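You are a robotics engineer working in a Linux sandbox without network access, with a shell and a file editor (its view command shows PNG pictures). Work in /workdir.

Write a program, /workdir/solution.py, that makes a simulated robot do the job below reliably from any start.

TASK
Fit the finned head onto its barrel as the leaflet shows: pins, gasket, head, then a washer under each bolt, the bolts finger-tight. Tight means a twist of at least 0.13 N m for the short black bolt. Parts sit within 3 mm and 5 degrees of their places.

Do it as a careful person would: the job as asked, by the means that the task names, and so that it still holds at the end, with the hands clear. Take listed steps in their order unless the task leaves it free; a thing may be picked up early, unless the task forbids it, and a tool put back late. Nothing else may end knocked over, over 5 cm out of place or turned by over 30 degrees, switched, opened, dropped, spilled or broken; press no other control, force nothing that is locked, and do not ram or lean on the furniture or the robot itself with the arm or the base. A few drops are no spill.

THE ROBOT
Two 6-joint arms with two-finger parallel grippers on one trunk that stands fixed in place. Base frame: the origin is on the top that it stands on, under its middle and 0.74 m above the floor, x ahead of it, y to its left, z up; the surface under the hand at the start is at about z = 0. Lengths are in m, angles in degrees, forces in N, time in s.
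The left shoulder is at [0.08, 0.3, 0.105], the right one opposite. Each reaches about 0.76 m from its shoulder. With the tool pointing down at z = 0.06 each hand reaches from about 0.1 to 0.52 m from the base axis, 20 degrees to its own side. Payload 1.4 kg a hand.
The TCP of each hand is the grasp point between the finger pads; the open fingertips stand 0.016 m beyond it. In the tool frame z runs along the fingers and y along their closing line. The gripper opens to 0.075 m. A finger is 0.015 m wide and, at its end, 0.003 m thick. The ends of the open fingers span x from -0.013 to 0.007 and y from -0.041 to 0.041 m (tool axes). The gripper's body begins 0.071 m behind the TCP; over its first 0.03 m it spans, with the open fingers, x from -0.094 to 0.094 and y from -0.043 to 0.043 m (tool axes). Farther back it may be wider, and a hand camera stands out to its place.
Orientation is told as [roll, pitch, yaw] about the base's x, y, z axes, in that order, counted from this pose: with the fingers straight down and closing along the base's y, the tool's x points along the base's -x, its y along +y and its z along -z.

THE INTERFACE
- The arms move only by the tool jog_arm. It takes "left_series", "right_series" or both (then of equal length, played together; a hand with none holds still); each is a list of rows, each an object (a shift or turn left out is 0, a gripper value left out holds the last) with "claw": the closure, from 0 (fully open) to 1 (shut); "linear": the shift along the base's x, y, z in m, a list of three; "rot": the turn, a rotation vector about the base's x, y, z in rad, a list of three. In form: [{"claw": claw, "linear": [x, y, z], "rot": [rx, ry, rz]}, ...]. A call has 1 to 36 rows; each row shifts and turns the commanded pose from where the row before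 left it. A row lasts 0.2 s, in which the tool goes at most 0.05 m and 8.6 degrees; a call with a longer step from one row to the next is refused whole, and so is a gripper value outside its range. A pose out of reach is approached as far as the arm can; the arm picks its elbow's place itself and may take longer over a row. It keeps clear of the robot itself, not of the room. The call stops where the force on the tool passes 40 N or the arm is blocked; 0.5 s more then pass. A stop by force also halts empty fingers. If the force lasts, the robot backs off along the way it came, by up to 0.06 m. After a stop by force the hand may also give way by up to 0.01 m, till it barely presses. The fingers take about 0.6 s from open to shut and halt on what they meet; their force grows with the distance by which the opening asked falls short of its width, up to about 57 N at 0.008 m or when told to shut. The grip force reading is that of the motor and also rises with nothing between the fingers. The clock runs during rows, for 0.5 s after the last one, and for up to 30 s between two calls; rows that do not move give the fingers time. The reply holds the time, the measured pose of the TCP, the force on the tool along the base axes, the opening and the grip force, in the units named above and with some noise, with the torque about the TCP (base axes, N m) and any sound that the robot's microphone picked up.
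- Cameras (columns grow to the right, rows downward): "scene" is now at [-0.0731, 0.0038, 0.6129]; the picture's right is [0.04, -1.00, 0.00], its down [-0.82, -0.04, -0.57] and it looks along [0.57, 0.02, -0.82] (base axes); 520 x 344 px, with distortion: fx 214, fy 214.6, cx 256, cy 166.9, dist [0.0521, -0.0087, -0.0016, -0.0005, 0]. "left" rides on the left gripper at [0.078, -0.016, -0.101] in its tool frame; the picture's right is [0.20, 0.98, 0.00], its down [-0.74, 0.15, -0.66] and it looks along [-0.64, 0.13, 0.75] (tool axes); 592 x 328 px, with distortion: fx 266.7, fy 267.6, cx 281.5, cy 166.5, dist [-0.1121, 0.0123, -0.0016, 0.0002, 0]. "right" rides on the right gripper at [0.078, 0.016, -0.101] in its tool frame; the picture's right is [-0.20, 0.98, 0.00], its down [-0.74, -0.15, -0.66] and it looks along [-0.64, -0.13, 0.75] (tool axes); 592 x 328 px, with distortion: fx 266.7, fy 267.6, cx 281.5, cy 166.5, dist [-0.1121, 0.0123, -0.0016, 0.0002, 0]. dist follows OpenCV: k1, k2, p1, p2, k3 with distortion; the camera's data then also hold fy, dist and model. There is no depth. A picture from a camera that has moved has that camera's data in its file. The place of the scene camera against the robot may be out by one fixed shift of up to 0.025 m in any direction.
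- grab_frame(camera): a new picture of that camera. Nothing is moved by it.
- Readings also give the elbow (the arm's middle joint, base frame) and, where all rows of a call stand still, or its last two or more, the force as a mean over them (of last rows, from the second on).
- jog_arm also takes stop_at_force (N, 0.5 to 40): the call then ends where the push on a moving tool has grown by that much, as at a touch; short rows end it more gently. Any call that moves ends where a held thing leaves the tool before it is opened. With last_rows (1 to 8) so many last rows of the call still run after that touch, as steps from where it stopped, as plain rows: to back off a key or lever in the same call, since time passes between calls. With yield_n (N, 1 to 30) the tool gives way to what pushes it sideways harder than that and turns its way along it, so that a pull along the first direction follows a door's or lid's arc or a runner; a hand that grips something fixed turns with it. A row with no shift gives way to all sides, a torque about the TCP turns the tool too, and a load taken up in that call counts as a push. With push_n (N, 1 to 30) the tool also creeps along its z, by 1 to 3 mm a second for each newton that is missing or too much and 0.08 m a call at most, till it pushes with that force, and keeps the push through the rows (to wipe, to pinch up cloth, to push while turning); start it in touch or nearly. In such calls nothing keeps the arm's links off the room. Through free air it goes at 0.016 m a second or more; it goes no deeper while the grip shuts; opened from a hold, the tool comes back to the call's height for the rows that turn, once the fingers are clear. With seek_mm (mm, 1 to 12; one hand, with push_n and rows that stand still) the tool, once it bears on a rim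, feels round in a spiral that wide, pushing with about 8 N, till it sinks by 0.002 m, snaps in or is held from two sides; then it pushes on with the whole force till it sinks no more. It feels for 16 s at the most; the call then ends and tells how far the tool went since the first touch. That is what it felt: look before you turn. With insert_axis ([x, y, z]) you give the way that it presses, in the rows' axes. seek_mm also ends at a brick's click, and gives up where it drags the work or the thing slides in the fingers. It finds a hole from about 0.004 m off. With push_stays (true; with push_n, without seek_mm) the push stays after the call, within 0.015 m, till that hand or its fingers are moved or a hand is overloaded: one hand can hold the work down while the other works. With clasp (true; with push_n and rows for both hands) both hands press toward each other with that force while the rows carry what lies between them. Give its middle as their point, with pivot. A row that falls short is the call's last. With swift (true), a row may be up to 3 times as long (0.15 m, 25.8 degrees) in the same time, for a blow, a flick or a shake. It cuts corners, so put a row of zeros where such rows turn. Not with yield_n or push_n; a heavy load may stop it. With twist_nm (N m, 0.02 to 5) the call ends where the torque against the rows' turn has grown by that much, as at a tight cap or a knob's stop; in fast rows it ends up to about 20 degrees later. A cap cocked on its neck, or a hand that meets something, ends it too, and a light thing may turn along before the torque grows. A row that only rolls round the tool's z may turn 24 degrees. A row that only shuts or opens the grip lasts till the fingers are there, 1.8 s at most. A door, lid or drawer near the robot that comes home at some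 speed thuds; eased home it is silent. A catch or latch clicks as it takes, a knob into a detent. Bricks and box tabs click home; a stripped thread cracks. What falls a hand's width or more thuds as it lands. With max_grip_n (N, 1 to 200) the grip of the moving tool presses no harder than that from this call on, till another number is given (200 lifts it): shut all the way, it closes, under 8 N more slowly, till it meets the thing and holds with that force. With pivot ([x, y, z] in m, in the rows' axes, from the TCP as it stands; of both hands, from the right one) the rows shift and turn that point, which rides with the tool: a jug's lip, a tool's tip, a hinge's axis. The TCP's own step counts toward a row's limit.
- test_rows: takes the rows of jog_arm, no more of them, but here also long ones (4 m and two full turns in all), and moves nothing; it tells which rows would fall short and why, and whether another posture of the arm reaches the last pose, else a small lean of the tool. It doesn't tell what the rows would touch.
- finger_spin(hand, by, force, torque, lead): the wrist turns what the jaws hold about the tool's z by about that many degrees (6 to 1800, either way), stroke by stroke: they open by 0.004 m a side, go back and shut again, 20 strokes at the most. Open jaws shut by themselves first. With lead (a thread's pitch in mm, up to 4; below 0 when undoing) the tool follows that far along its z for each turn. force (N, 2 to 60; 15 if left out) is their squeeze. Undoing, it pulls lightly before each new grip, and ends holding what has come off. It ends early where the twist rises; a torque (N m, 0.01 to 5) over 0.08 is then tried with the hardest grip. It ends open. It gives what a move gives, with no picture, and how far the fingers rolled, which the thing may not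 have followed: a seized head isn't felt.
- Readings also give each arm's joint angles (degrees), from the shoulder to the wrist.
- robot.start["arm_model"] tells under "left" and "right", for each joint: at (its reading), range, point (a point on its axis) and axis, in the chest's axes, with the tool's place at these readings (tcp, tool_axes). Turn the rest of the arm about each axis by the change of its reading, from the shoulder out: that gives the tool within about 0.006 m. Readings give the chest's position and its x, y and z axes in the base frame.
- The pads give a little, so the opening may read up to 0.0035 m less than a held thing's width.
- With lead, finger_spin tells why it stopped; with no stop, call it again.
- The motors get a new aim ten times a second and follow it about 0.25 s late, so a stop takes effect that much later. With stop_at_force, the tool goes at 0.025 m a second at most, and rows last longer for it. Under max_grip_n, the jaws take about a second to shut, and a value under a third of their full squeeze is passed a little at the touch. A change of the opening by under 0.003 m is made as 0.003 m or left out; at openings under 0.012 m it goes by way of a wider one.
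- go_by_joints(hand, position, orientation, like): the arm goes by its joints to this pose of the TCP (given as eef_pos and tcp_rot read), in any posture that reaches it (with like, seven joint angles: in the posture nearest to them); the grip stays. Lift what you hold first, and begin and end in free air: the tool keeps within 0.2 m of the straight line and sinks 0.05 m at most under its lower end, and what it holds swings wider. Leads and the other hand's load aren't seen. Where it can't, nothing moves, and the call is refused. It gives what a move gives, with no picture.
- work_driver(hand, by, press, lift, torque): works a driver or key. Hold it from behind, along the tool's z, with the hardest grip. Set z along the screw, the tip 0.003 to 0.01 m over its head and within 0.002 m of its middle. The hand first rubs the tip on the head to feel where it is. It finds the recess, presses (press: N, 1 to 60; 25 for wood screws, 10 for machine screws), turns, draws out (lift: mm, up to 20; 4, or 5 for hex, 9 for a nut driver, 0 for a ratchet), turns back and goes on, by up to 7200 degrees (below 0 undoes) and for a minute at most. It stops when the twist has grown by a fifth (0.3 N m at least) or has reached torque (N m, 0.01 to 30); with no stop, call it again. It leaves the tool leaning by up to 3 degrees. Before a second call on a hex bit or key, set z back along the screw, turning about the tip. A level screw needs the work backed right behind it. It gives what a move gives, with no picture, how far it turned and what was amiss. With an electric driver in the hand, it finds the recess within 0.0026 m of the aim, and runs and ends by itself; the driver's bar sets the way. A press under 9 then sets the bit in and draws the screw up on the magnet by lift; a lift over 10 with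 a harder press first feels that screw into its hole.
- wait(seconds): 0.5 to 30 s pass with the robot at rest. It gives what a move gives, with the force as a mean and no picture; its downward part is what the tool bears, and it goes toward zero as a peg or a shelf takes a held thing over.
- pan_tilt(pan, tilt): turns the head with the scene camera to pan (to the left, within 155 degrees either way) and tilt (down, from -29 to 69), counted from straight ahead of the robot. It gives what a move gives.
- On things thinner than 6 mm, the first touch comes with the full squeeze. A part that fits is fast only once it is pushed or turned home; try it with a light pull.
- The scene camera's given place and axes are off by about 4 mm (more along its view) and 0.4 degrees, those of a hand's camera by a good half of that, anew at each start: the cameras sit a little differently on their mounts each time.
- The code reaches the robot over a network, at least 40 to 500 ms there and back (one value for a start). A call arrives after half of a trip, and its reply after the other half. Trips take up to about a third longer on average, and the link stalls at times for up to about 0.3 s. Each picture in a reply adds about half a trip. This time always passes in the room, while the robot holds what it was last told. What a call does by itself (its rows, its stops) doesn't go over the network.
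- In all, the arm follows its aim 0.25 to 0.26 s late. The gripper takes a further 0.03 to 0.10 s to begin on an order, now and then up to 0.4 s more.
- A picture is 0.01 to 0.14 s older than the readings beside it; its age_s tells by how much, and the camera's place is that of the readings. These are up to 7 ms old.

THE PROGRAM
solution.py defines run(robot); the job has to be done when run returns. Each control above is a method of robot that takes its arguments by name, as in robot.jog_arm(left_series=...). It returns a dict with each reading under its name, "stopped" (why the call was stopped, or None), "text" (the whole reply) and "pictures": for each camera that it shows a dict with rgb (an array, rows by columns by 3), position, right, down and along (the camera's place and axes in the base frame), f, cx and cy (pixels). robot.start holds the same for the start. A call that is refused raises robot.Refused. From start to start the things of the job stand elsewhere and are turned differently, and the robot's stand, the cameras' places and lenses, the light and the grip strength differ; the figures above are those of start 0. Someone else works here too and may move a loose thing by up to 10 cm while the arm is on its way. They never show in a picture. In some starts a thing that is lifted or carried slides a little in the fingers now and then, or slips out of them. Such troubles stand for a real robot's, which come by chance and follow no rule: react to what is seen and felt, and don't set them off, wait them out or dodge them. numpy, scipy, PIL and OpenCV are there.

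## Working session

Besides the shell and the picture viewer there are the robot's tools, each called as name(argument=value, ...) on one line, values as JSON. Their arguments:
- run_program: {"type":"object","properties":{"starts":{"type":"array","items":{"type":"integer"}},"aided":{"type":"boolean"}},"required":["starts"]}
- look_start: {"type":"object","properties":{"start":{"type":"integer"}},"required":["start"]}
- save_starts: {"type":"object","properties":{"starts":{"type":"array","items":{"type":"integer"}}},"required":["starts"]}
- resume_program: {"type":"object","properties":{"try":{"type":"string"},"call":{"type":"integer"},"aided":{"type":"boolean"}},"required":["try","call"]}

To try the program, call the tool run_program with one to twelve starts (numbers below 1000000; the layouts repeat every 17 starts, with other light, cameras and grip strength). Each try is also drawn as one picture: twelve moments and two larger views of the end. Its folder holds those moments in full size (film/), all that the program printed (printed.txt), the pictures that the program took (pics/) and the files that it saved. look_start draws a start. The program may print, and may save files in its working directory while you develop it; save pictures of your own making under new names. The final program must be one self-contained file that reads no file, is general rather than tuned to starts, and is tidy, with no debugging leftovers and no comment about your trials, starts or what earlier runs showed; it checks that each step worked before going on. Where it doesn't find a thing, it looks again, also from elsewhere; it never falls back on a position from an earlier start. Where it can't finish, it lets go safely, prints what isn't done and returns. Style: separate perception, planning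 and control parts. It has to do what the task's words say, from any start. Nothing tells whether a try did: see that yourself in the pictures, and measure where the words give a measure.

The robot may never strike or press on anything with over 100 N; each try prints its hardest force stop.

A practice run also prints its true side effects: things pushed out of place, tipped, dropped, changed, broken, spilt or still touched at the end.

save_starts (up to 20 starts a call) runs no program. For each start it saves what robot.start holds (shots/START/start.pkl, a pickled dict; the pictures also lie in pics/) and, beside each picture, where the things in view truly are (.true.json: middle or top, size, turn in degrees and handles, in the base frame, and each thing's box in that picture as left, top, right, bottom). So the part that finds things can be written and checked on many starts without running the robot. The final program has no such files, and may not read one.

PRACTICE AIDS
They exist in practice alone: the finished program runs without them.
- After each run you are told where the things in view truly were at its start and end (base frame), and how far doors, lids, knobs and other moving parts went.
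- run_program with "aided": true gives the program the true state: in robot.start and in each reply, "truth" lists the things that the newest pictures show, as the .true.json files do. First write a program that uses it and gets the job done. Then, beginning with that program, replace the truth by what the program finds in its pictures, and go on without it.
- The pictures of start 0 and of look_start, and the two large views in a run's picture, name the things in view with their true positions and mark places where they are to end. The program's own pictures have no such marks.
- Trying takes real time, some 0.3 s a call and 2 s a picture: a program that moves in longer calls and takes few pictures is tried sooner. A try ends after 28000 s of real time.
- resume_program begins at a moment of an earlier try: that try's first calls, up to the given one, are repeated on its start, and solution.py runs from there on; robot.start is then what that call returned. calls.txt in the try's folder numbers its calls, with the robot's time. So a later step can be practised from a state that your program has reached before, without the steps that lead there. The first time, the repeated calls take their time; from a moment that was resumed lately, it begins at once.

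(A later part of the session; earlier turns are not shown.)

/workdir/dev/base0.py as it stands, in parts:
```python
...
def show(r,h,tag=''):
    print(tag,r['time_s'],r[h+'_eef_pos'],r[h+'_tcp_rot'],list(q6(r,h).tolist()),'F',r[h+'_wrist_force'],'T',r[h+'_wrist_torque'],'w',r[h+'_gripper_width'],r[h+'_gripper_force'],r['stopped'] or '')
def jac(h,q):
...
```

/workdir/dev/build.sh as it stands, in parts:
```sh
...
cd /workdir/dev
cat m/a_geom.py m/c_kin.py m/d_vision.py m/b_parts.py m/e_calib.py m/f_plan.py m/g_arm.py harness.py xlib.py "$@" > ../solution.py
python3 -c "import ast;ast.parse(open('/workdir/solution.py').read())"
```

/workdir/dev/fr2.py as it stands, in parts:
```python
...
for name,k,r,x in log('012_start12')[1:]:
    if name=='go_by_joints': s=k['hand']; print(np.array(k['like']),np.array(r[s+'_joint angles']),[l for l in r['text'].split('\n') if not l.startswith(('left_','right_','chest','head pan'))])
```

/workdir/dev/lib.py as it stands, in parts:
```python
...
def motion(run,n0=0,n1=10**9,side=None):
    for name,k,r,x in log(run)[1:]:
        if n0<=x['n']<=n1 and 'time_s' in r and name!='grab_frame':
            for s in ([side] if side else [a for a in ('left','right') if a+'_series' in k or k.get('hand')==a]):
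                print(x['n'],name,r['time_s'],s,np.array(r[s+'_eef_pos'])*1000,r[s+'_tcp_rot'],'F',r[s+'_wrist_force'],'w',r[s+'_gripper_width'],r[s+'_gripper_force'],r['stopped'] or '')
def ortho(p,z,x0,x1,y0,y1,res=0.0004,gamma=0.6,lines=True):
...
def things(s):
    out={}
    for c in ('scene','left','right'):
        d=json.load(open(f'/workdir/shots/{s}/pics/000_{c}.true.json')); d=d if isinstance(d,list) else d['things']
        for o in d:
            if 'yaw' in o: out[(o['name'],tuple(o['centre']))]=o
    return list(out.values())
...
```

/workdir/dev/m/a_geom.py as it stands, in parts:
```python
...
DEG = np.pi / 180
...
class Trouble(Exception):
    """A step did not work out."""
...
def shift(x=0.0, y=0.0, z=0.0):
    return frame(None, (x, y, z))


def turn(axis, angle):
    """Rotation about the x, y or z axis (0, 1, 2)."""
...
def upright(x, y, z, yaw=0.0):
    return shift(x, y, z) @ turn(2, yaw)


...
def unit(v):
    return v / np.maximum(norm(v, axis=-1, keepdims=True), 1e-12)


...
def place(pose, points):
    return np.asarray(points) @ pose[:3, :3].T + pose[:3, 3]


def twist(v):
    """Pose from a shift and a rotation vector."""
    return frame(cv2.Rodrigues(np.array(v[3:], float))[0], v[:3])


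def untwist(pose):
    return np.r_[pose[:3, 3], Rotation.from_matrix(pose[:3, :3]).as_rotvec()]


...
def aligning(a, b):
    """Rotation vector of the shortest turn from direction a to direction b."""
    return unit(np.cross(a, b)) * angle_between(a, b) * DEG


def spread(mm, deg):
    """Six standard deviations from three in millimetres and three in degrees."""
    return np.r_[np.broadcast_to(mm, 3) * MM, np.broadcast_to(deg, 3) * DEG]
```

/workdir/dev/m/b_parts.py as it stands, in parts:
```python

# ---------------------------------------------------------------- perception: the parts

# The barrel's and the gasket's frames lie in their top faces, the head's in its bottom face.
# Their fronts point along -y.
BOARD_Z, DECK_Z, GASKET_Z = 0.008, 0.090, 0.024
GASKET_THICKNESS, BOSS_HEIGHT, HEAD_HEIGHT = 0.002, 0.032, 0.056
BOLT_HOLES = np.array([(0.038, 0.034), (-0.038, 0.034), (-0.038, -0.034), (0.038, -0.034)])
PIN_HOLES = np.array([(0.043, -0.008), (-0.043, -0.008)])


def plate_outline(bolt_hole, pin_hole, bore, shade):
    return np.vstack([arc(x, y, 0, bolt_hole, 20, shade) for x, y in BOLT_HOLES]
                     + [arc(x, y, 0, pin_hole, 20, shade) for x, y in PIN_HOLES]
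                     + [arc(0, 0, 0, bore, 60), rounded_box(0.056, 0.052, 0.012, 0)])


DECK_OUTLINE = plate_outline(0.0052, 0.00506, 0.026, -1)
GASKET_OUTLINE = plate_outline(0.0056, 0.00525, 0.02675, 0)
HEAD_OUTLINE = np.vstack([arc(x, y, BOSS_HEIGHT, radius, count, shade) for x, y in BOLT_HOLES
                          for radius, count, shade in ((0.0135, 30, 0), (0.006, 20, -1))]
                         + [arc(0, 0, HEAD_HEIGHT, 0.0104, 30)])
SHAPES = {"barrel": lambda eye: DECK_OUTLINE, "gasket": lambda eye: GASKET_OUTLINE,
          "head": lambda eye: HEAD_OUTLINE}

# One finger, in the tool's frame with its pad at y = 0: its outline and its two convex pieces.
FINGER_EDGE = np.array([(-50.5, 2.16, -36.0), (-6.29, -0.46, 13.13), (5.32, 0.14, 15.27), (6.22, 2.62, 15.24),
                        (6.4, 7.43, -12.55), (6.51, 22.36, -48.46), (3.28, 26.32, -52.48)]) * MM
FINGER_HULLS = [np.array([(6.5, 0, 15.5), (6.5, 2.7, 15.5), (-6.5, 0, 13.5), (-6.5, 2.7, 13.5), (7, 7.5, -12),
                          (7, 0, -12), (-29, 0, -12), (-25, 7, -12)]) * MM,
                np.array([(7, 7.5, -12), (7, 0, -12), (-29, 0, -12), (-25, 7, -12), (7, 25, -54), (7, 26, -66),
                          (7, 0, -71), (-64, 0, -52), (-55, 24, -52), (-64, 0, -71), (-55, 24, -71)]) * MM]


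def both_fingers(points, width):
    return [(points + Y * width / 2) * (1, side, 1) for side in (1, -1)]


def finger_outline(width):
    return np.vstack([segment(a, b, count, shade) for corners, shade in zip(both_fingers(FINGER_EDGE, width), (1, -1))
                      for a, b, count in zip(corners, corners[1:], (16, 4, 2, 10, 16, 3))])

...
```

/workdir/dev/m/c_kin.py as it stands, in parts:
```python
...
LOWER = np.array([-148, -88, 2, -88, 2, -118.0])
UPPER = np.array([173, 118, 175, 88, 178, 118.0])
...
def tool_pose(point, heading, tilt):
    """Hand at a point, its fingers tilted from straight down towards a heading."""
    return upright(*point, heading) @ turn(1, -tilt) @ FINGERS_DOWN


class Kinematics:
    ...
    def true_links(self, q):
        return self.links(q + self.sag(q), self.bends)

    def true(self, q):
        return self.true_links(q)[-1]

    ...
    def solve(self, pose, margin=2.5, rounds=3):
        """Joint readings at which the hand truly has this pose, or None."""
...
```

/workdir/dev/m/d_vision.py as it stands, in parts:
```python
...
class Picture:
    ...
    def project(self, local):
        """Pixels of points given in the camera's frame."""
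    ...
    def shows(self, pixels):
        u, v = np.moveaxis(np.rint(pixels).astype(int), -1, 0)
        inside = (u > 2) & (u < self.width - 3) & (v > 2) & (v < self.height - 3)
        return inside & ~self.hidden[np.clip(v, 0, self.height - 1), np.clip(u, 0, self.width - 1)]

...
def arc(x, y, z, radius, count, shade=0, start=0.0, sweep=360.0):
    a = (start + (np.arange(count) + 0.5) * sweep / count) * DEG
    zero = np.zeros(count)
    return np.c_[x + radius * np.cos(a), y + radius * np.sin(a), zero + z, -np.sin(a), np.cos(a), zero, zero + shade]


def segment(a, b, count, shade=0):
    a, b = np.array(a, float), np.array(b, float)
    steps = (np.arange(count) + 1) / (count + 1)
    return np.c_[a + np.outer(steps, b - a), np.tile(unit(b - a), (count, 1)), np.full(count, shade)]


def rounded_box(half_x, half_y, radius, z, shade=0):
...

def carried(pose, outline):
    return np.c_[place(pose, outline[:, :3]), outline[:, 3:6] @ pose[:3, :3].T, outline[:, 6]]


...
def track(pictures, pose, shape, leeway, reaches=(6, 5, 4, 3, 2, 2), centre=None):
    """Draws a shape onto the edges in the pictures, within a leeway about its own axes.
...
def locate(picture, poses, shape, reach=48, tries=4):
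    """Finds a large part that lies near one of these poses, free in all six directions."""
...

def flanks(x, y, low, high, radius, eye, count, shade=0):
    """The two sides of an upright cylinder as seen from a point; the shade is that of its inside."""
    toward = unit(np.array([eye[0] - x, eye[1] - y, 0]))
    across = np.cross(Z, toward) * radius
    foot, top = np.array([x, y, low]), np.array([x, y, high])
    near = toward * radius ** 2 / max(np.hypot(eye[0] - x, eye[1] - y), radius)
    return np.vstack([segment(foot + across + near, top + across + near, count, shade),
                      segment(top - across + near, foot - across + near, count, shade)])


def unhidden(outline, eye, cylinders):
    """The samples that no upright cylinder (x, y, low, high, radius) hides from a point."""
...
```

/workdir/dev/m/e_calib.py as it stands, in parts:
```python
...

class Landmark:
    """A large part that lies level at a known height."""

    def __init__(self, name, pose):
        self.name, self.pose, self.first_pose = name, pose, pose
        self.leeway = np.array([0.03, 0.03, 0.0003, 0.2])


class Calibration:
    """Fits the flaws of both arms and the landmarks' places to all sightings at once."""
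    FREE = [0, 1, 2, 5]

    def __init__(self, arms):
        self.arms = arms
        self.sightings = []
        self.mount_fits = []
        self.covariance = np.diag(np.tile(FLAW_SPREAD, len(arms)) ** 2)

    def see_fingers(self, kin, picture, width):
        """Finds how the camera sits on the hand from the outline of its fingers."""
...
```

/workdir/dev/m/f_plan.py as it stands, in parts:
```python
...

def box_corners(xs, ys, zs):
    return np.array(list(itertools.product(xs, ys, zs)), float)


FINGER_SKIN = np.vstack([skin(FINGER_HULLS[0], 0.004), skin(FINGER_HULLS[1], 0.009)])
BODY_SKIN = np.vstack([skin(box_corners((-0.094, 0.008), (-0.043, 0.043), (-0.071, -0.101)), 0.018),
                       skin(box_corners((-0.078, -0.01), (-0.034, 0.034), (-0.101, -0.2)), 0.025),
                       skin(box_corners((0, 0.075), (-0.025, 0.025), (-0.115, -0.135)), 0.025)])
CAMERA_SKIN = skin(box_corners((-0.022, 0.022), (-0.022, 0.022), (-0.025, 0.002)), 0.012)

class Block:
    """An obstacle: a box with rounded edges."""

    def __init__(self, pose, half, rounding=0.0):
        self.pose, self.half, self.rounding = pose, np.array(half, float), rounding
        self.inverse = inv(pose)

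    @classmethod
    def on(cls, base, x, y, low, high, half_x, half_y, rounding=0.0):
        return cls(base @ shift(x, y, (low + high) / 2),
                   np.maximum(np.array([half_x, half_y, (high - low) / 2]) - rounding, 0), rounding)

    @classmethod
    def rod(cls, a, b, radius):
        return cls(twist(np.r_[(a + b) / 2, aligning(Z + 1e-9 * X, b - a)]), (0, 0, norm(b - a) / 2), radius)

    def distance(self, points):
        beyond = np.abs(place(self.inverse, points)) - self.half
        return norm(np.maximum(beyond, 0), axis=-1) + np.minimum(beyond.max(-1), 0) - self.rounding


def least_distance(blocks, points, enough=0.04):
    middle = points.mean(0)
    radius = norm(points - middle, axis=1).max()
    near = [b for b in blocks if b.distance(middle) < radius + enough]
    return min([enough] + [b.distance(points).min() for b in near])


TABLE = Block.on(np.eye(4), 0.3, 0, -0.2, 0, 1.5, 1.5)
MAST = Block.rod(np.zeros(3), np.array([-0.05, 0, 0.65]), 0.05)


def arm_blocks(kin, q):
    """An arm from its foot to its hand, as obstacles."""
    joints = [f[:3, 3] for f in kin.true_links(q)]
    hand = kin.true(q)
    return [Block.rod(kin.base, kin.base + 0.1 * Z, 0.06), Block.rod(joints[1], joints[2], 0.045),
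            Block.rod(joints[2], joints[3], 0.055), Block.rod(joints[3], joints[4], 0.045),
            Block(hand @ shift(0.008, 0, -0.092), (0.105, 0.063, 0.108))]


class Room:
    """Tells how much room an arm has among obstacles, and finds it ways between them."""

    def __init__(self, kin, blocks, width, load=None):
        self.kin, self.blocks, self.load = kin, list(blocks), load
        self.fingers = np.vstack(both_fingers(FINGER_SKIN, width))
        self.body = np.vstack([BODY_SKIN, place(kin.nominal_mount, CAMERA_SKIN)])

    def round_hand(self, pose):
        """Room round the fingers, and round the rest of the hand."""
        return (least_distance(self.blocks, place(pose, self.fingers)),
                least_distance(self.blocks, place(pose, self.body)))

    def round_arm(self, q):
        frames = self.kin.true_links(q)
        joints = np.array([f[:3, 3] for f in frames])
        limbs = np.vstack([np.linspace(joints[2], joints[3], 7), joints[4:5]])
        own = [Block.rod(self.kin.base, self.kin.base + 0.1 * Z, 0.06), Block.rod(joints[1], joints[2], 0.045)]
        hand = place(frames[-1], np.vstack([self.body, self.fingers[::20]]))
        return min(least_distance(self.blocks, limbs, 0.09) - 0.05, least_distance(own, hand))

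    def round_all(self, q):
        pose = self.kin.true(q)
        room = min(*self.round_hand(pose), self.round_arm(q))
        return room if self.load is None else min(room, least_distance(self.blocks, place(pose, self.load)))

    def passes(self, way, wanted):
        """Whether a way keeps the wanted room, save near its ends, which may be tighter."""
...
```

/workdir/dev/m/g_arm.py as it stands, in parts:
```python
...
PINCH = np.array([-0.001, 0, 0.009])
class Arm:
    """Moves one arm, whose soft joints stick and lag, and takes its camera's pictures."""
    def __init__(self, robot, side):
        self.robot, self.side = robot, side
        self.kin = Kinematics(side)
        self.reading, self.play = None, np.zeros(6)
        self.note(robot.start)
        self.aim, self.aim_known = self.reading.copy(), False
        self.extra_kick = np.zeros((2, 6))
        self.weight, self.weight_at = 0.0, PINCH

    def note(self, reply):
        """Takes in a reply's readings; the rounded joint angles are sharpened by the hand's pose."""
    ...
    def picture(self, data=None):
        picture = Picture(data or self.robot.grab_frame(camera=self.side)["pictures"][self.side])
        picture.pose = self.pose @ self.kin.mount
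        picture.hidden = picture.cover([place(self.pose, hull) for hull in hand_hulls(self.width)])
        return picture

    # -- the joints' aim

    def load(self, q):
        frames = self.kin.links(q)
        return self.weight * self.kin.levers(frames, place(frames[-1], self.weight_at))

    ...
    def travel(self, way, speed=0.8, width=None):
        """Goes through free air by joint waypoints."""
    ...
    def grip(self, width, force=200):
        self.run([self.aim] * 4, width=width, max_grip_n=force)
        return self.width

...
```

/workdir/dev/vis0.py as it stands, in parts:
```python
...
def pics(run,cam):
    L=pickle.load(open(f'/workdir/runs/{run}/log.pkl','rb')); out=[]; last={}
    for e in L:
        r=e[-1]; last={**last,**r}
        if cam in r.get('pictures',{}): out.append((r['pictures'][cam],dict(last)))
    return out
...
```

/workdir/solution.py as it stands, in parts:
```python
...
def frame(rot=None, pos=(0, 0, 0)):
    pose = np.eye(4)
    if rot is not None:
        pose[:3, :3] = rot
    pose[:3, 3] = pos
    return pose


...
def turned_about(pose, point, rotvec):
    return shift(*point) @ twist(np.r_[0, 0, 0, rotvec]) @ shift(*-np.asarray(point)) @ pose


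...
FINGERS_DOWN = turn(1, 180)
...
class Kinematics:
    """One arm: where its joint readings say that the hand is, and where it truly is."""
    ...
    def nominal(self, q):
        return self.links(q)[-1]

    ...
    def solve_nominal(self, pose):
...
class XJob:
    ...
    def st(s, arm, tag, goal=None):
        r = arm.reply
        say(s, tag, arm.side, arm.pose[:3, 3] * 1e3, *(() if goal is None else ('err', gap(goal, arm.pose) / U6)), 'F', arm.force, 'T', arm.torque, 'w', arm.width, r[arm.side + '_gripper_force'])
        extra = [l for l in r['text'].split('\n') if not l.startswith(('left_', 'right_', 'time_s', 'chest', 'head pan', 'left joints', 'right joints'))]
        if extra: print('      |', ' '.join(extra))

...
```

View /workdir/v/a.png

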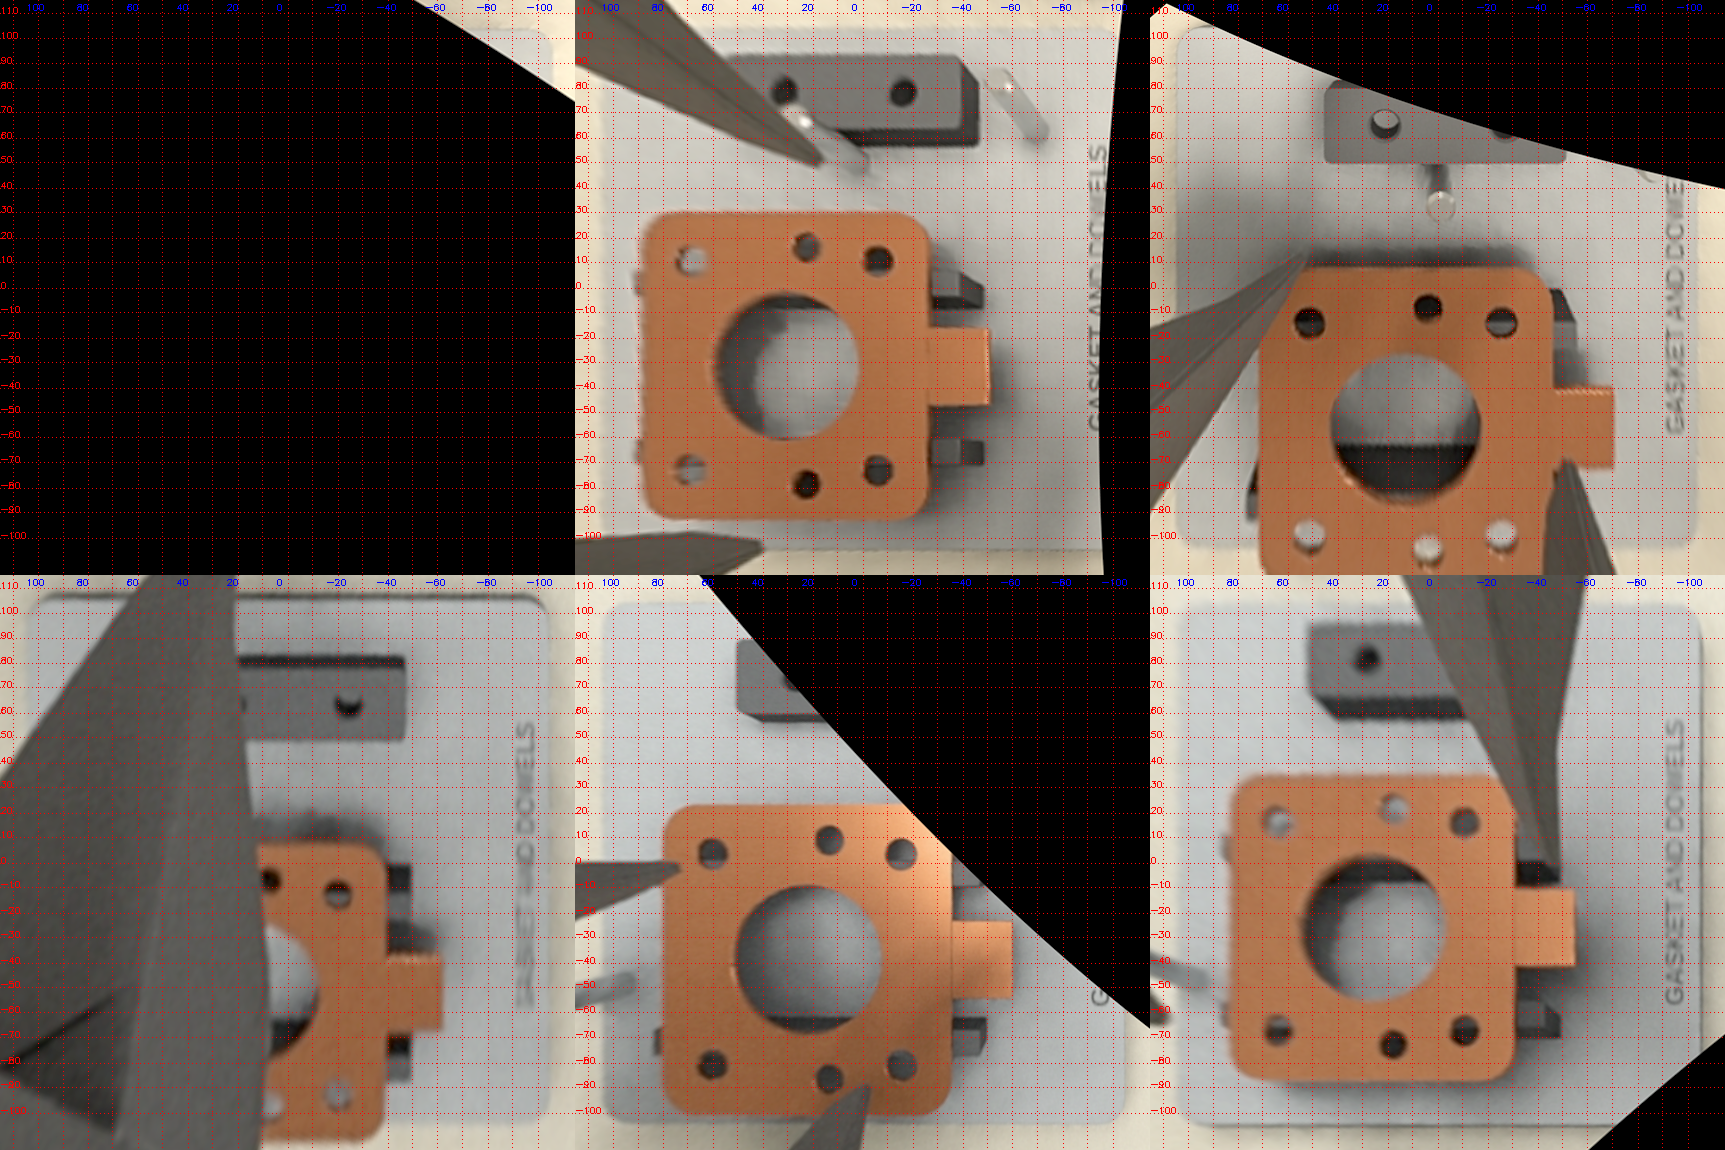

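```bash
cd /workdir/dev; python3 - <<'E'
import re
# ---- vision additions
s=open('m/d_vision.py').read()
i=s.index('def flanks('); tail=s[i:]; s=s[:i].rstrip()+'\n'
s=s.replace('def carried(pose, outline):', tail.rstrip()+'''


def box_edges(x, y, low, high, half_x, half_y, eye, count, shade=0):
    """The top edges of a box, and the bottom edges of the sides that face a point."""
    corners = np.array([(x + half_x, y - half_y, 0), (x + half_x, y + half_y, 0),
                        (x - half_x, y + half_y, 0), (x - half_x, y - half_y, 0)])
    edges = []
    for a, b in zip(corners, np.roll(corners, -1, 0)):
        n = int(count * norm(b - a) / (4 * (half_x + half_y))) + 1
        faces = np.cross(b - a, Z) @ unit(eye - a) > 0.15 * norm(b - a)
        edges.append(segment(a + Z * high, b + Z * high, n, 0 if faces else shade))
        if faces:
            edges.append(segment(a + Z * low, b + Z * low, n, -1))
    return np.vstack(edges)


def carried(pose, outline):''')
s+='''

def register(picture, pose, shape, leeway, reaches=(5, 4, 3, 2, 2)):
    """Corrects a picture's pose so that it shows a shape where that is known to be."""
    fit = track([picture], pose, shape, leeway, reaches)
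    if fit.score > 0.45:
        picture.pose = pose @ inv(fit.pose) @ picture.pose
    return fit.score > 0.45
'''
open('m/d_vision.py','w').write(s)

s=open('m/b_parts.py').read()
fing=s[s.index("# One finger, in the tool's frame"):]
open('m/b_parts.py','w').write('''

# ---------------------------------------------------------------- perception: the parts

# The barrel's and the gasket's frames lie in their top faces, all others at the thing's bottom
# (a bolt's at its tip). The fronts point along -y.
BOARD_Z, DECK_Z, GASKET_Z = 0.008, 0.090, 0.024
GASKET_THICKNESS, BOSS_HEIGHT, WASHER_THICKNESS = 0.002, 0.032, 0.004
PIN_LENGTH, PIN_DEPTH, SHANK_LENGTH, FLANGE_TOP, BOLT_LENGTH = 0.024, 0.012, 0.045, 0.0463, 0.058
BOLT_HOLES = np.array([(0.038, 0.034), (-0.038, 0.034), (-0.038, -0.034), (0.038, -0.034)])
PIN_HOLES = np.array([(0.043, -0.008), (-0.043, -0.008)])
LEAFLET_FOOT, LEAFLET_TOP = np.array([0.211, -0.095, 0.003]), np.array([0.211, 0.042, 0.263])

# Boxes are (x, y, low, high, half x, half y), cylinders (x, y, low, high, radius).
BODIES = {
    "barrel": [(0, 0, -0.09, 0, 0.058, 0.054), (0, 0, -0.09, -0.076, 0.085, 0.072)],
    "gasket": [(0, 0, -0.002, 0, 0.056, 0.052), (0, -0.063, -0.002, 0, 0.014, 0.011)],
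    "head": [(0, 0, 0, 0.031, 0.056, 0.052), (0, 0, 0, 0.0522, 0.014), (0, 0, 0, 0.0555, 0.0093)],
    "gasket board": [(0, 0, 0, 0.008, 0.105, 0.105), (0.07, 0, 0.008, 0.02, 0.014, 0.045),
                     (-0.0045, 0.01, 0.008, 0.022, 0.005, 0.06), (-0.0665, 0.01, 0.008, 0.022, 0.005, 0.06)],
    "bolt board": [(0, 0, 0, 0.008, 0.135, 0.105), (0, 0.075, 0.008, 0.038, 0.1, 0.014),
                   (0.0555, -0.021, 0.008, 0.016, 0.004, 0.06), (0.1055, -0.021, 0.008, 0.016, 0.004, 0.06)],
    "pin": [(0, 0, 0, PIN_LENGTH, 0.005)],
    "washer": [(0, 0, 0, WASHER_THICKNESS, 0.0115)],
    "bolt": [(0, 0, 0.0012, SHANK_LENGTH, 0.00473), (0, 0, SHANK_LENGTH, FLANGE_TOP, 0.01035),
             (0, 0, FLANGE_TOP, BOLT_LENGTH, 0.0088)]}


def plate_outline(bolt_hole, pin_hole, bore, shade):
    return np.vstack([arc(x, y, 0, bolt_hole, 16, shade) for x, y in BOLT_HOLES]
                     + [arc(x, y, 0, pin_hole, 16, shade) for x, y in PIN_HOLES]
                     + [arc(0, 0, 0, bore, 40), rounded_box(0.056, 0.052, 0.012, 0)])


def head_top():
    fins = [segment((k * 0.0102 + s * 0.0015, -s * half, 0.03), (k * 0.0102 + s * 0.0015, s * half, 0.03), count, 1)
            for k in range(-5, 6) for s in (1, -1) for half, count in [(0.05, 10) if abs(k) < 3 else (0.018, 4)]]
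    bosses = [arc(x, y, BOSS_HEIGHT, radius, count, shade) for x, y in BOLT_HOLES
              for radius, count, shade in ((0.0135, 26, 0), (0.0056, 16, -1))]
    return np.vstack(fins + bosses + [arc(0, 0, 0.0522, 0.014, 24), arc(0, 0, 0.0555, 0.0093, 20)])


DECK_OUTLINE = plate_outline(0.0052, 0.00506, 0.026, -1)
GASKET_OUTLINE = plate_outline(0.0056, 0.00525, 0.02675, 0)
HEAD_OUTLINE = head_top()


def head_outline(eye):
    return unhidden(HEAD_OUTLINE, eye, BODIES["head"][1:] + [(x, y, 0, BOSS_HEIGHT, 0.0135) for x, y in BOLT_HOLES])


def board_outline(name, eye):
    board, rack = BODIES[name][:2]
    return np.vstack([box_edges(*board, eye, 120), box_edges(*rack, eye, 60, -1)])


def leaflet_outline(eye):
    corners = np.array([LEAFLET_FOOT, LEAFLET_TOP, LEAFLET_TOP * (-1, 1, 1), LEAFLET_FOOT * (-1, 1, 1)])
    return np.vstack([segment(a, b, 30) for a, b in zip(corners, np.roll(corners, -1, 0))])


def pin_outline(eye):
    rings = [arc(0, 0, z, radius, 14) for z, radius in ((0, 0.0038), (0.0011, 0.005), (0.0229, 0.005), (0.024, 0.0038))]
    return unhidden(np.vstack(rings + [flanks(0, 0, 0.0011, 0.0229, 0.005, eye, 12)]), eye, [(0, 0, 0.0011, 0.0229, 0.005)])


def washer_outline(eye):
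    top, bottom = (WASHER_THICKNESS, 0.0005) if eye[2] > 0 else (0, WASHER_THICKNESS - 0.0005)
    rings = [arc(0, 0, top, 0.0115, 30), arc(0, 0, top, 0.0052, 20), arc(0, 0, bottom, 0.0114, 30)]
    return unhidden(np.vstack(rings), eye, [(0, 0, *sorted((top, bottom)), 0.0114)])


def bolt_outline(eye):
    shank, flange, hexagon = BODIES["bolt"]
    edges = [flanks(*shank, eye, 20, -1), flanks(*flange, eye, 1, -1), arc(0, 0, shank[2], shank[4], 14),
             arc(0, 0, flange[2], flange[4], 24), arc(0, 0, flange[3], flange[4], 24), arc(0, 0, BOLT_LENGTH, hexagon[4], 14)]
    return unhidden(np.vstack(edges), eye, BODIES["bolt"])


SHAPES = {"barrel": lambda eye: DECK_OUTLINE, "gasket": lambda eye: GASKET_OUTLINE, "head": head_outline,
          "gasket board": lambda eye: board_outline("gasket board", eye),
          "bolt board": lambda eye: board_outline("bolt board", eye), "leaflet": leaflet_outline,
          "pin": pin_outline, "washer": washer_outline, "bolt": bolt_outline}

'''+fing+'''


class Block:
    """A solid: a box, or a cylinder about its z axis."""

    def __init__(self, pose, half, is_round=False):
        self.pose, self.inverse, self.half, self.is_round = pose, inv(pose), np.array(half, float), is_round

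    @classmethod
    def on(cls, base, x, y, low, high, half_x, half_y=None):
        return cls(base @ shift(x, y, (low + high) / 2), (half_x, half_y or half_x, (high - low) / 2), half_y is None)

    @classmethod
    def rod(cls, a, b, radius):
        pose = twist(np.r_[(a + b) / 2, aligning(Z + 1e-9 * X, b - a)])
        return cls(pose, (radius, radius, norm(b - a) / 2 + 0.8 * radius), True)

    def corners(self):
        return place(self.pose, box_corners(*[(-h, h) for h in self.half]))

    def distance(self, points):
        local = np.abs(place(self.inverse, points))
        if self.is_round:
            local[..., 0], local[..., 1] = np.hypot(local[..., 0], local[..., 1]), 0
        beyond = local - self.half
        return norm(np.maximum(beyond, 0), axis=-1) + np.minimum(beyond.max(-1), 0)

    def hides(self, eye, points):
        half = np.maximum(self.half - 0.0008, 0.0004)
        start = place(self.inverse, points)
        ray = place(self.inverse, eye) - start + 1e-12
        a, b = (-half - start) / ray, (half - start) / ray
        return np.maximum(np.minimum(a, b).max(-1), 0) < np.minimum(np.maximum(a, b).min(-1), 1)


def in_sight(eye, points, blocks):
    return ~np.any([np.zeros(np.shape(points)[:-1], bool)] + [block.hides(eye, points) for block in blocks], 0)


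class Thing:
    """Something on the table, with the parts that are fitted to it, whose poses count from its own."""

    def __init__(self, name, pose):
        self.name, self.pose, self.fitted = name, pose, []
        self.first_pose, self.leeway = pose, np.array([0.03, 0.03, 0.0003, 0.2])

    def blocks(self, base=np.eye(4)):
        pose = base @ self.pose
        if self.name == "leaflet":
            rise = LEAFLET_TOP - LEAFLET_FOOT
            page = shift(0, *(LEAFLET_FOOT + rise / 2)[1:]) @ twist(np.r_[0, 0, 0, aligning(Z, rise)])
            return [Block(pose @ page @ shift(0, 0.04, 0), (LEAFLET_TOP[0] + 0.004, 0.044, norm(rise) / 2 + 0.004))]
        return ([Block.on(pose, *body) for body in BODIES[self.name]]
                + [block for part in self.fitted for block in part.blocks(pose)])

    def outline(self, eye):
        """The edges of the thing, or of the uppermost plate on it, that the small parts on it leave to be seen."""
        plates = [Thing(self.name, np.eye(4))] + [part for part in self.fitted if part.name in ("gasket", "head")]
        top = plates[-1]
        outline = carried(top.pose, SHAPES[top.name](place(inv(top.pose), eye)))
        return unhidden(outline, eye, [(*part.pose[:2, 3], low + part.pose[2, 3] - 0.001, high + part.pose[2, 3], radius)
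                                       for part in self.fitted if part not in plates
                                       for _, _, low, high, radius in BODIES[part.name]])
''')

s=open('m/a_geom.py').read()
s=s.replace('def twist(v):','''def box_corners(xs, ys, zs):
    return np.array(list(itertools.product(xs, ys, zs)), float)


def twist(v):''')
open('m/a_geom.py','w').write(s)

s=open('m/e_calib.py').read()
s=s[:s.index('class Landmark')]+s[s.index('class Calibration'):]
s=s.replace('''"""Fits the flaws of both arms and the landmarks' places to all sightings at once."""''','''"""Fits the flaws of both arms and the places of large, level things to all sightings at once."""''')
open('m/e_calib.py','w').write(s)

s=open('m/f_plan.py').read()
head=s[:s.index('def box_corners')]; skins=s[s.index('FINGER_SKIN ='):s.index('class Block')]
open('m/f_plan.py','w').write(head+skins.rstrip()+'''
TABLE = Block.on(np.eye(4), 0.3, 0, -0.2, 0, 1.5, 1.5)
MAST = Block.rod(np.zeros(3), np.array([-0.05, 0, 0.65]), 0.05)
PARKED = np.array([-25, -5, 75, 80, 90, 0.0])


def arm_blocks(kin, q):
    """An arm from its foot to its hand, as obstacles."""
    frames = kin.true_links(q)
    joints, hand = [f[:3, 3] for f in frames], frames[-1]
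    return [Block.rod(kin.base, kin.base + 0.1 * Z, 0.06), Block.rod(joints[1], joints[2], 0.045),
            Block.rod(joints[2], joints[3], 0.055), Block.rod(joints[3], joints[4], 0.045),
            Block.on(hand, 0.008, 0, -0.2, -0.055, 0.105, 0.06), Block.on(hand, -0.028, 0, -0.055, -0.012, 0.036, 0.06),
            Block.on(hand, -0.011, 0, -0.012, 0.016, 0.018, 0.045)]


class Room:
    """Tells how much room an arm has among obstacles, and finds it ways between them."""
    AMPLE = 0.07

    def __init__(self, kin, blocks, width, load=None):
        self.kin, self.blocks, self.load = kin, list(blocks), load
        self.fingers = np.vstack(both_fingers(FINGER_SKIN, width))
        self.body = np.vstack([BODY_SKIN, place(kin.nominal_mount, CAMERA_SKIN)])
        self.inverses, self.halves = np.array([b.inverse for b in self.blocks]), np.array([b.half for b in self.blocks])

    def gaps(self, points, ample=AMPLE):
        """The least distance of these points from each obstacle."""
        middle = points.mean(0)
        beyond = np.abs(self.inverses[:, :3] @ np.r_[middle, 1]) - self.halves
        near = norm(np.maximum(beyond, 0), axis=1) < norm(points - middle, axis=1).max() + ample
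        return np.array([min(b.distance(points).min(), ample) if n else ample for b, n in zip(self.blocks, near)])

    def round_fingers(self, pose):
        return self.gaps(place(pose, self.fingers), 0.02).min()

    def round_body(self, pose):
        return self.gaps(place(pose, self.body), 0.03).min()

    def all_gaps(self, q, ample=AMPLE):
        """The room of fingers, hand, limbs and load at each obstacle, and of the hand at its own arm."""
        frames = self.kin.true_links(q)
        joints = np.array([f[:3, 3] for f in frames])
        limbs = np.vstack([np.linspace(joints[2], joints[3], 7), joints[4:5]])
        fingers, body = place(frames[-1], self.fingers), place(frames[-1], self.body)
        own = [Block.rod(self.kin.base, self.kin.base + 0.1 * Z, 0.06), Block.rod(joints[1], joints[2], 0.045)]
        gaps = [self.gaps(fingers, ample), self.gaps(body, ample), self.gaps(limbs, ample + 0.05) - 0.05,
                [min(b.distance(np.vstack([body, fingers[::20]])).min() + 0.01, ample) for b in own]]
        if self.load is not None:
            gaps.append(self.gaps(place(frames[-1], self.load), ample))
        return np.concatenate(gaps)

    def round_all(self, q, ample=AMPLE):
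        return self.all_gaps(q, ample).min()

    def passes(self, way, wanted):
        """Whether a way keeps the wanted room, save where one of its ends is tighter."""
        ends = [(self.kin.true(q)[:3, 3], self.all_gaps(q, wanted + 0.003) - 0.002) for q in (way[0], way[-1])]
        for a, b in zip(way, way[1:]):
            count = int(np.abs(b - a).max() / 2.0) + 2
            for share in sorted(np.linspace(0, 1, count), key=lambda s: abs(s - 0.5)):
                q = a + (b - a) * share
                point = self.kin.true(q)[:3, 3]
                least = np.min([gaps + 0.2 * norm(point - end) for end, gaps in ends], 0)
                if (self.all_gaps(q, wanted + 0.003) < np.minimum(least, wanted)).any():
                    return False
        return True

    def route(self, start, goal, wanted=0.025):
        """Joint waypoints from start to goal, lifting the arm where the direct way is tight."""
        for room in (wanted, 0.55 * wanted):
            ways = [[self.lifted(start, up), self.lifted(goal, down)]
                    for up, down in sorted(itertools.product((0, 6, 14, 25, 40), repeat=2), key=sum)]
            ways += [[self.lifted(start, lift), np.r_[start[0], PARKED[1:]], np.r_[goal[0], PARKED[1:]], self.lifted(goal, lift)]
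                     for lift in (0, 10)]
            for middle in ways:
                way = [start, *middle, goal]
                if self.passes(way, room):
                    return [b for a, b in zip(way, way[1:]) if np.abs(b - a).max() > 0] or [goal]
        raise Trouble("no free way for the arm")

    @staticmethod
    def lifted(q, angle):
        return np.clip(q - angle * np.array([0, 0.75, 0.25, 0, 0, 0]), np.minimum(LOWER + 3, q), np.maximum(UPPER - 3, q))


# ---------------------------------------------------------------- planning: where to look from

def azimuth(kin, point):
    return np.arctan2(point[1] - kin.base[1], point[0] - kin.base[0]) / DEG


def viewpoints(kin, targets, distances, tilts, count=250):
    """Joints, and the camera's pose at them, for many looks at one of the targets."""
    rng = np.random.default_rng(0)
    for _ in range(count):
        point = targets[rng.integers(len(targets))]
        pose = (turn(2, azimuth(kin, point) + rng.uniform(-90, 90)) @ turn(0, rng.uniform(-25, 25))
                @ tool_pose((0, 0, 0), 0, rng.uniform(*tilts)))
        sight = place(pose @ kin.mount @ turn(0, rng.uniform(2, 22)), Z * rng.uniform(*distances))
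        q = kin.solve(shift(*(point - sight)) @ pose, 4, 1)
        if q is not None:
            yield q, kin.true(q) @ kin.mount


def view_of(lens, camera, points, blocks):
    """Which points a camera like that of a picture would show from a pose."""
    return lens.shows(lens.project(place(inv(camera), points))) & in_sight(camera[:3, 3], points, blocks)


class Coverage:
    """Counts from how many directions the spots of an area have been seen well."""
    WORTH = np.array([1, 0.8, 0.45, 0.1])

    def __init__(self, spots, weights, blocks):
        self.spots, self.weights, self.blocks = spots, weights, blocks
        self.count, self.rays = np.zeros(len(spots)), []

    def news(self, lens, camera):
        rays = camera[:3, 3] - self.spots
        good = view_of(lens, camera, self.spots, self.blocks) & (unit(rays)[:, 2] > 0.5)
        fresh = np.min([np.ones(len(rays))] + [norm(unit(rays) - old, axis=1) / 0.45 for old in self.rays], 0)
        return good * fresh * np.clip((0.46 - norm(rays, axis=1)) / 0.16, 0, 1), np.where(good[:, None], unit(rays), 9)

    def gain(self, lens, camera):
        worth = np.interp(self.count, range(len(self.WORTH)), self.WORTH)
        return (self.news(lens, camera)[0] * worth) @ self.weights / self.weights.sum()

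    def add(self, picture):
        news, rays = self.news(picture, picture.pose)
        self.count += news
        self.rays.append(rays)
''')

s=open('m/g_arm.py').read()
s=s.replace('''        picture.pose = self.pose @ self.kin.mount
''','''        picture.pose, picture.kin, picture.q = self.pose @ self.kin.mount, self.kin, self.q
''').replace('''        return picture

    # -- the joints''','''        self.lens = picture
        return picture

    # -- the joints''').replace('''        self.weight, self.weight_at = 0.0, PINCH
''','''        self.weight, self.weight_at = 0.0, PINCH
        self.lens = None
''')
open('m/g_arm.py','w').write(s)
E
cat > harness.py <<'E'


# ================================================================ dev harness
import sys, pickle, time, traceback
np.set_printoptions(precision=2, suppress=True, linewidth=220)
U6 = spread(1, 1)


class Logged:
    def __init__(s, robot, n0=0):
        s.__dict__.update(robot=robot, start=robot.start, Refused=robot.Refused, n=n0, truth=robot.start.get('truth'), t=0, job=None, f=open('log.pkl', 'wb'))
        pickle.dump(('start', {}, robot.start, {}), s.f)

    def __getattr__(s, name):
        if name.startswith('__'): raise AttributeError(name)
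        def call(**k):
            s.n += 1
            extra = {'n': s.n}
            if s.job is not None:
                for a in s.job.arms: extra[a.side] = (a.q.copy(), a.kin.flaws.copy(), a.width, a.aim.copy())
                extra['things'] = [(t.name, t.pose.copy(), [(p.name, p.pose.copy()) for p in t.fitted]) for t in s.job.bench.things]
            r = getattr(s.robot, name)(**k)
            pickle.dump((name, k, r, extra), s.f); s.f.flush()
            if r.get('truth'): s.truth = r['truth']
            s.t = r.get('time_s', s.t)
            if r.get('stopped'): print('   [stop]', s.n, name, r['stopped'])
            return r
        return call

    def __reduce__(s): return (int, (s.n,))


DEV = {}
def tr(name): return [o for o in DEV['robot'].truth or [] if name in o['name'] and 'yaw' in o]
def say(*a): print('[%d %.0fs c%.0f]' % (DEV['robot'].n, DEV['robot'].t, time.process_time()), *a, flush=True)


class DevPickler(pickle.Pickler):
    def persistent_id(s, o):
        if isinstance(o, type) and globals().get(o.__name__) is o: return o.__name__


class DevUnpickler(pickle.Unpickler):
    def persistent_load(s, name): return globals()[name]


def checkpoint(job, name):
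    job.arms[0].note(job.robot.wait(seconds=0.5))
    job.dev_truth = job.robot.truth
    DevPickler(open('ck_%s.pkl' % name, 'wb')).dump(job); say('CHECKPOINT', name, 'call', job.robot.n)


def dev_run(robot, make, body, resume=None):
    sys.stdout = open('out.txt', 'w'); t0 = time.time()
    if resume:
        job = DevUnpickler(open(resume, 'rb')).load(); lr = DEV['robot'] = Logged(robot, job.robot); job.robot = lr
        lr.truth = lr.truth or job.dev_truth
        for a in job.arms: a.robot = lr
        for v in vars(job).values():
            if hasattr(v, 'robot'): v.robot = lr
    else:
        lr = DEV['robot'] = Logged(robot); job = make(lr)
    lr.job = job
    try: body(job)
    except Exception: traceback.print_exc(file=sys.stdout)
    say('end; real %.0f s' % (time.time() - t0))
E
cat > x10.py <<'E'


class Bench:
    def __init__(s): s.things = []
    def __getitem__(s, n): return next(t for t in s.things if t.name == n)
    def blocks(s, but=()): return [b for t in s.things if t not in but for b in t.blocks()]


class J:
    def __init__(s, robot):
        s.robot = robot; s.arms = [Arm(robot, k) for k in ('left', 'right')]; s.bench = Bench(); s.cal = Calibration([a.kin for a in s.arms]); s.sure = set()
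    def room(s, arm):
        o = s.arms[arm is s.arms[0]]
        return Room(arm.kin, [TABLE, MAST] + arm_blocks(o.kin, o.q) + s.bench.blocks() + [Block.on(np.eye(4), .3, 0, 0, .07, 1, 1)], arm.width)
    def go(s, arm, q, wanted=0.025, **k): arm.travel(s.room(arm).route(arm.reading, q, wanted), **k)
    def sight(s, arm, pic, names, rough):
        for name in names:
            m = s.bench[name]; eye = pic.pose[:3, 3]; others = s.bench.blocks([m])
            def shape(e):
                o = m.outline(e); return o[in_sight(place(m.pose, e), place(m.pose, o[:, :3]), others)]
            full = m.outline(place(inv(m.pose), eye)); vis = view_of(pic, pic.pose, place(m.pose, full[:, :3]), others).mean()
            if vis < (0.35 if 'board' in name else .55) or norm(eye - m.pose[:3, 3]) > 0.42: continue
            t0 = time.process_time()
            fit = locate(pic, [m.pose], shape) if rough else track([pic], m.pose, shape, spread(10, 3))
            if fit.score < 0.6 and not rough: fit = locate(pic, [m.pose], shape, 24)
            say(arm.side, name, 'vis %.2f score %.2f shown %.2f' % (vis, fit.score, fit.shown), untwist(inv(m.pose) @ fit.pose) / U6, '%.2fs' % (time.process_time() - t0))
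            if fit.score > 0.6: s.cal.add(arm.kin, arm.q, m, pic, fit); pic.pose = arm.pose @ arm.kin.mount; rough = False


def body(j):
    for a in j.arms:
        print(j.cal.see_fingers(a.kin, a.picture(j.robot.start['pictures'][a.side]), a.width))
        a.travel([PARKED]); print(j.cal.see_fingers(a.kin, a.picture(), a.width)); a.grip(0.026); print(j.cal.see_fingers(a.kin, a.picture(), a.width))
        print(np.array([v for k, v in j.cal.mount_fits if k is a.kin]) / U6)
    j.robot.pan_tilt(pan=0, tilt=55); j.robot.grab_frame(camera='scene')
    for n, t, z in (('barrel', 'barrel', DECK_Z), ('gasket', 'head gasket', GASKET_Z), ('head', 'cylinder head', BOARD_Z), ('gasket board', 'gasket board', 0), ('bolt board', 'bolt board', 0), ('leaflet', 'leaflet', 0)):
        o = tr(t)[0]; j.bench.things.append(Thing(n, upright(*o['centre'][:2], z, o['yaw']) @ shift(0, 0.011 * (n == 'gasket'), 0)))
    j.bench['barrel'].leeway = np.array([.0005, .0005, .0003, .008])
    names = ['barrel', 'gasket', 'head', 'gasket board', 'bolt board']
    for a, board in zip(j.arms, names[3:]):
        B = j.bench['barrel']; room = j.room(a); bd = j.bench[board]; half = np.array(BODIES[board][0][4:])
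        g = box_corners(np.arange(-half[0] - .1, half[0] + .101, .02), np.arange(-half[1] - .1, half[1] + .101, .02), [0.015])
        w = np.exp(-norm(np.maximum(np.abs(g[:, :2]) - half, 0), axis=1) / 0.08); g = place(bd.pose, g); blocks = j.bench.blocks()
        ok = in_sight(np.array([0.2, 0, 9]), g, blocks) & (g[:, 0] > .13); cov = Coverage(g[ok], w[ok], blocks); pics = []
        deck = place(B.pose, DECK_OUTLINE[::6, :3])
        V = [(q, c) for q, c in viewpoints(a.kin, [B.pose[:3, 3]], (0.17, 0.27), (-10, 30)) if unit(c[:3, 3] - B.pose[:3, 3])[2] > .6 and view_of(a.lens, c, deck, []).mean() > .9]
        for k in range(3):
            need = (0.06, 0.04, 0.03)[k]
            order = sorted(V, key=lambda v: -(j.cal.gain(a.kin, v[0], B) - 0.004 * np.abs(v[0] - a.q).max() - (0.05 * norm(v[0][4:] - (90, 0)) if k == 0 else 0)))
            q = next((q for q, c in order if room.round_all(q) > need), None)
            if q is None: q = max(order, key=lambda v: room.round_all(v[0]))[0]; say('tight', room.round_all(q))
            j.go(a, q, need); p = a.picture(); j.sight(a, p, names if k else names[:1], True if k < 2 else False); pics.append(p)
        for p in pics: p.pose = a.kin.true(p.q) @ a.kin.mount; cov.add(p)
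        V = list(viewpoints(a.kin, cov.spots[cov.weights > .5], (0.2, 0.3), (-25, 15))); say('views', len(V))
        for k in range(6):
            order = sorted([(cov.gain(a.lens, a.kin.true(q) @ a.kin.mount) - 2e-4 * np.abs(q - a.q).max(), q) for q, c in V], key=lambda v: -v[0])
            gain, q = next(v for v in order if room.round_all(v[1]) > 0.03); say('gain %.2f' % gain, q)
            j.go(a, q); p = a.picture(); j.sight(a, p, names, False); cov.add(p)
        say('count', np.percentile(cov.count, [2, 10, 50]))
        j.go(a, PARKED)
    checkpoint(j, 'survey')


def run(robot): dev_run(robot, J, body)
E
sed -i 's/ harness.py xlib.py / harness.py /' build.sh; ./build.sh x10.py; cat fake.py
```

```text
import pickle,sys,numpy as np,time
exec(open('/workdir/solution.py').read())
import json
class Fake:
    class Refused(Exception): pass
    def __init__(s,n):
        s.start=pickle.load(open(f'/workdir/shots/{n}/start.pkl','rb')); d=json.load(open(f'/workdir/shots/{n}/pics/000_scene.true.json')); s.start['truth']=d if isinstance(d,list) else d['things']
if __name__=='__main__':
    j=XJob(Logged(Fake(6)))
    for a in j.arms.values():
        r=j.room(a); t=time.time(); print(r.round_all(a.q),len(r.fingers),len(r.body),time.time()-t); q=np.array([-25,-5,75,80,90,0.]); print(a.kin.true(q), r.route(a.q,q),time.time()-t)
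        print(a.kin.nominal(a.q)[:3,3],a.kin.solve(a.pose)-a.q)
```

```bash
cd /workdir/dev; cat > fake.py <<'E'
import pickle,sys,numpy as np,time,json,os
exec(compile(open('/workdir/solution.py').read(),'/workdir/solution.py','exec'))
class Fake:
    class Refused(Exception): pass
    def __init__(s,n):
        s.start=pickle.load(open(f'/workdir/shots/{n}/start.pkl','rb')); T={}
        for c in ('scene','left','right'):
            d=json.load(open(f'/workdir/shots/{n}/pics/000_{c}.true.json'))
            for o in (d if isinstance(d,list) else d['things']):
                if 'yaw' in o: T[o['name'],tuple(o['centre'])]=o
        s.start['truth']=list(T.values()); s.kin={k:Kinematics(k) for k in('left','right')}; s.t=0
        s.P={k:s.kin[k].nominal(np.delete(s.start[k+'_joint angles'],2)) for k in s.kin}; s.w={k:.075 for k in s.kin}
    def reply(s):
        r={'stopped':None,'text':'','time_s':s.t,'truth':s.start['truth']}
        for k in s.kin:
            q=s.kin[k].solve_nominal(s.P[k]); r[k+'_joint angles']=list(np.insert(q,2,0)); r[k+'_eef_pos']=list(s.P[k][:3,3])
            r[k+'_tcp_rot']=list(Rotation.from_matrix((s.P[k]@FINGERS_DOWN)[:3,:3]).as_euler('xyz',degrees=True)); r[k+'_gripper_width']=s.w[k]; r[k+'_wrist_force']=r[k+'_wrist_torque']=[0,0,0]; r[k+'_gripper_force']=0
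        return r
    def jog_arm(s,**k):
        for a in s.kin:
            for row in k.get(a+'_series',[]):
                P=s.P[a]; s.P[a]=shift(*row['linear'])@turned_about(P,P[:3,3],np.array(row['rot'])); s.t+=.2
                if 'claw' in row: s.w[a]=.075*(1-row['claw'])
        s.t+=.8; return s.reply()
    def go_by_joints(s,hand,position,orientation,like): s.P[hand]=frame(Rotation.from_euler('xyz',orientation,degrees=True).as_matrix(),position)@FINGERS_DOWN; return s.reply()
    def wait(s,**k): return s.reply()
    def pan_tilt(s,**k): return s.reply()
    def grab_frame(s,camera): return {'pictures':{camera:s.start['pictures'][camera]},'truth':s.start['truth']}
if __name__=='__main__':
    os.makedirs('/tmp/fk',exist_ok=True); os.chdir('/tmp/fk'); run(Fake(int(sys.argv[1]))); sys.stdout=sys.__stdout__
E
python3 fake.py 3; cut -c1-170 /tmp/fk/out.txt | grep -v 'vis ' | head -70
```

```text
True
True
False
[[ 1.04  0.15 -1.04  0.04 -0.01 -0.05]
 [ 1.04  0.16 -1.2   0.04 -0.   -0.05]]
True
True
False
[[-1.64  0.14 -2.08  0.01  0.02 -0.03]
 [-1.65  0.16 -2.23  0.02  0.02 -0.03]]
[18 18s c2] views 109
[18 18s c2] gain 0.49 [-29.98 -17.45 115.99  78.61 101.21 -24.32]
[20 22s c2] gain 0.40 [ -9.32  -7.3  103.67  77.02  71.45  62.21]
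[22 26s c2] gain 0.32 [-41.22  21.62  78.09  81.69  63.48  52.21]
[24 30s c3] gain 0.22 [-14.4    9.33  87.62  77.85  95.4   -9.62]
[26 35s c3] gain 0.16 [-24.64  -5.49 107.28  80.39 109.91 -64.29]
[28 38s c3] gain 0.11 [  5.25  18.18  83.86  79.75  84.25 -88.44]
[30 43s c3] count [0.23 1.56 2.76]
[37 58s c4] views 117
[37 58s c4] gain 0.48 [ 33.08   9.46  94.48  77.58  96.2  -22.75]
[39 62s c4] gain 0.40 [13.55  6.71 87.46 78.58 71.21 51.51]
[41 67s c5] gain 0.32 [ 22.42  -9.35 114.17  66.15 117.1  -56.66]
[43 73s c5] gain 0.22 [ 35.06   1.83 100.43  73.54  84.44 -84.42]
[45 77s c5] gain 0.16 [-11.67  -3.9  103.45  71.61  81.71 -94.71]
[47 81s c5] gain 0.11 [ 45.04  12.24  91.28  71.14 104.17  13.78]
[49 85s c5] count [0.   1.   2.61]
[51 89s c6] CHECKPOINT survey call 51
[51 89s c6] end; real 5 s
```

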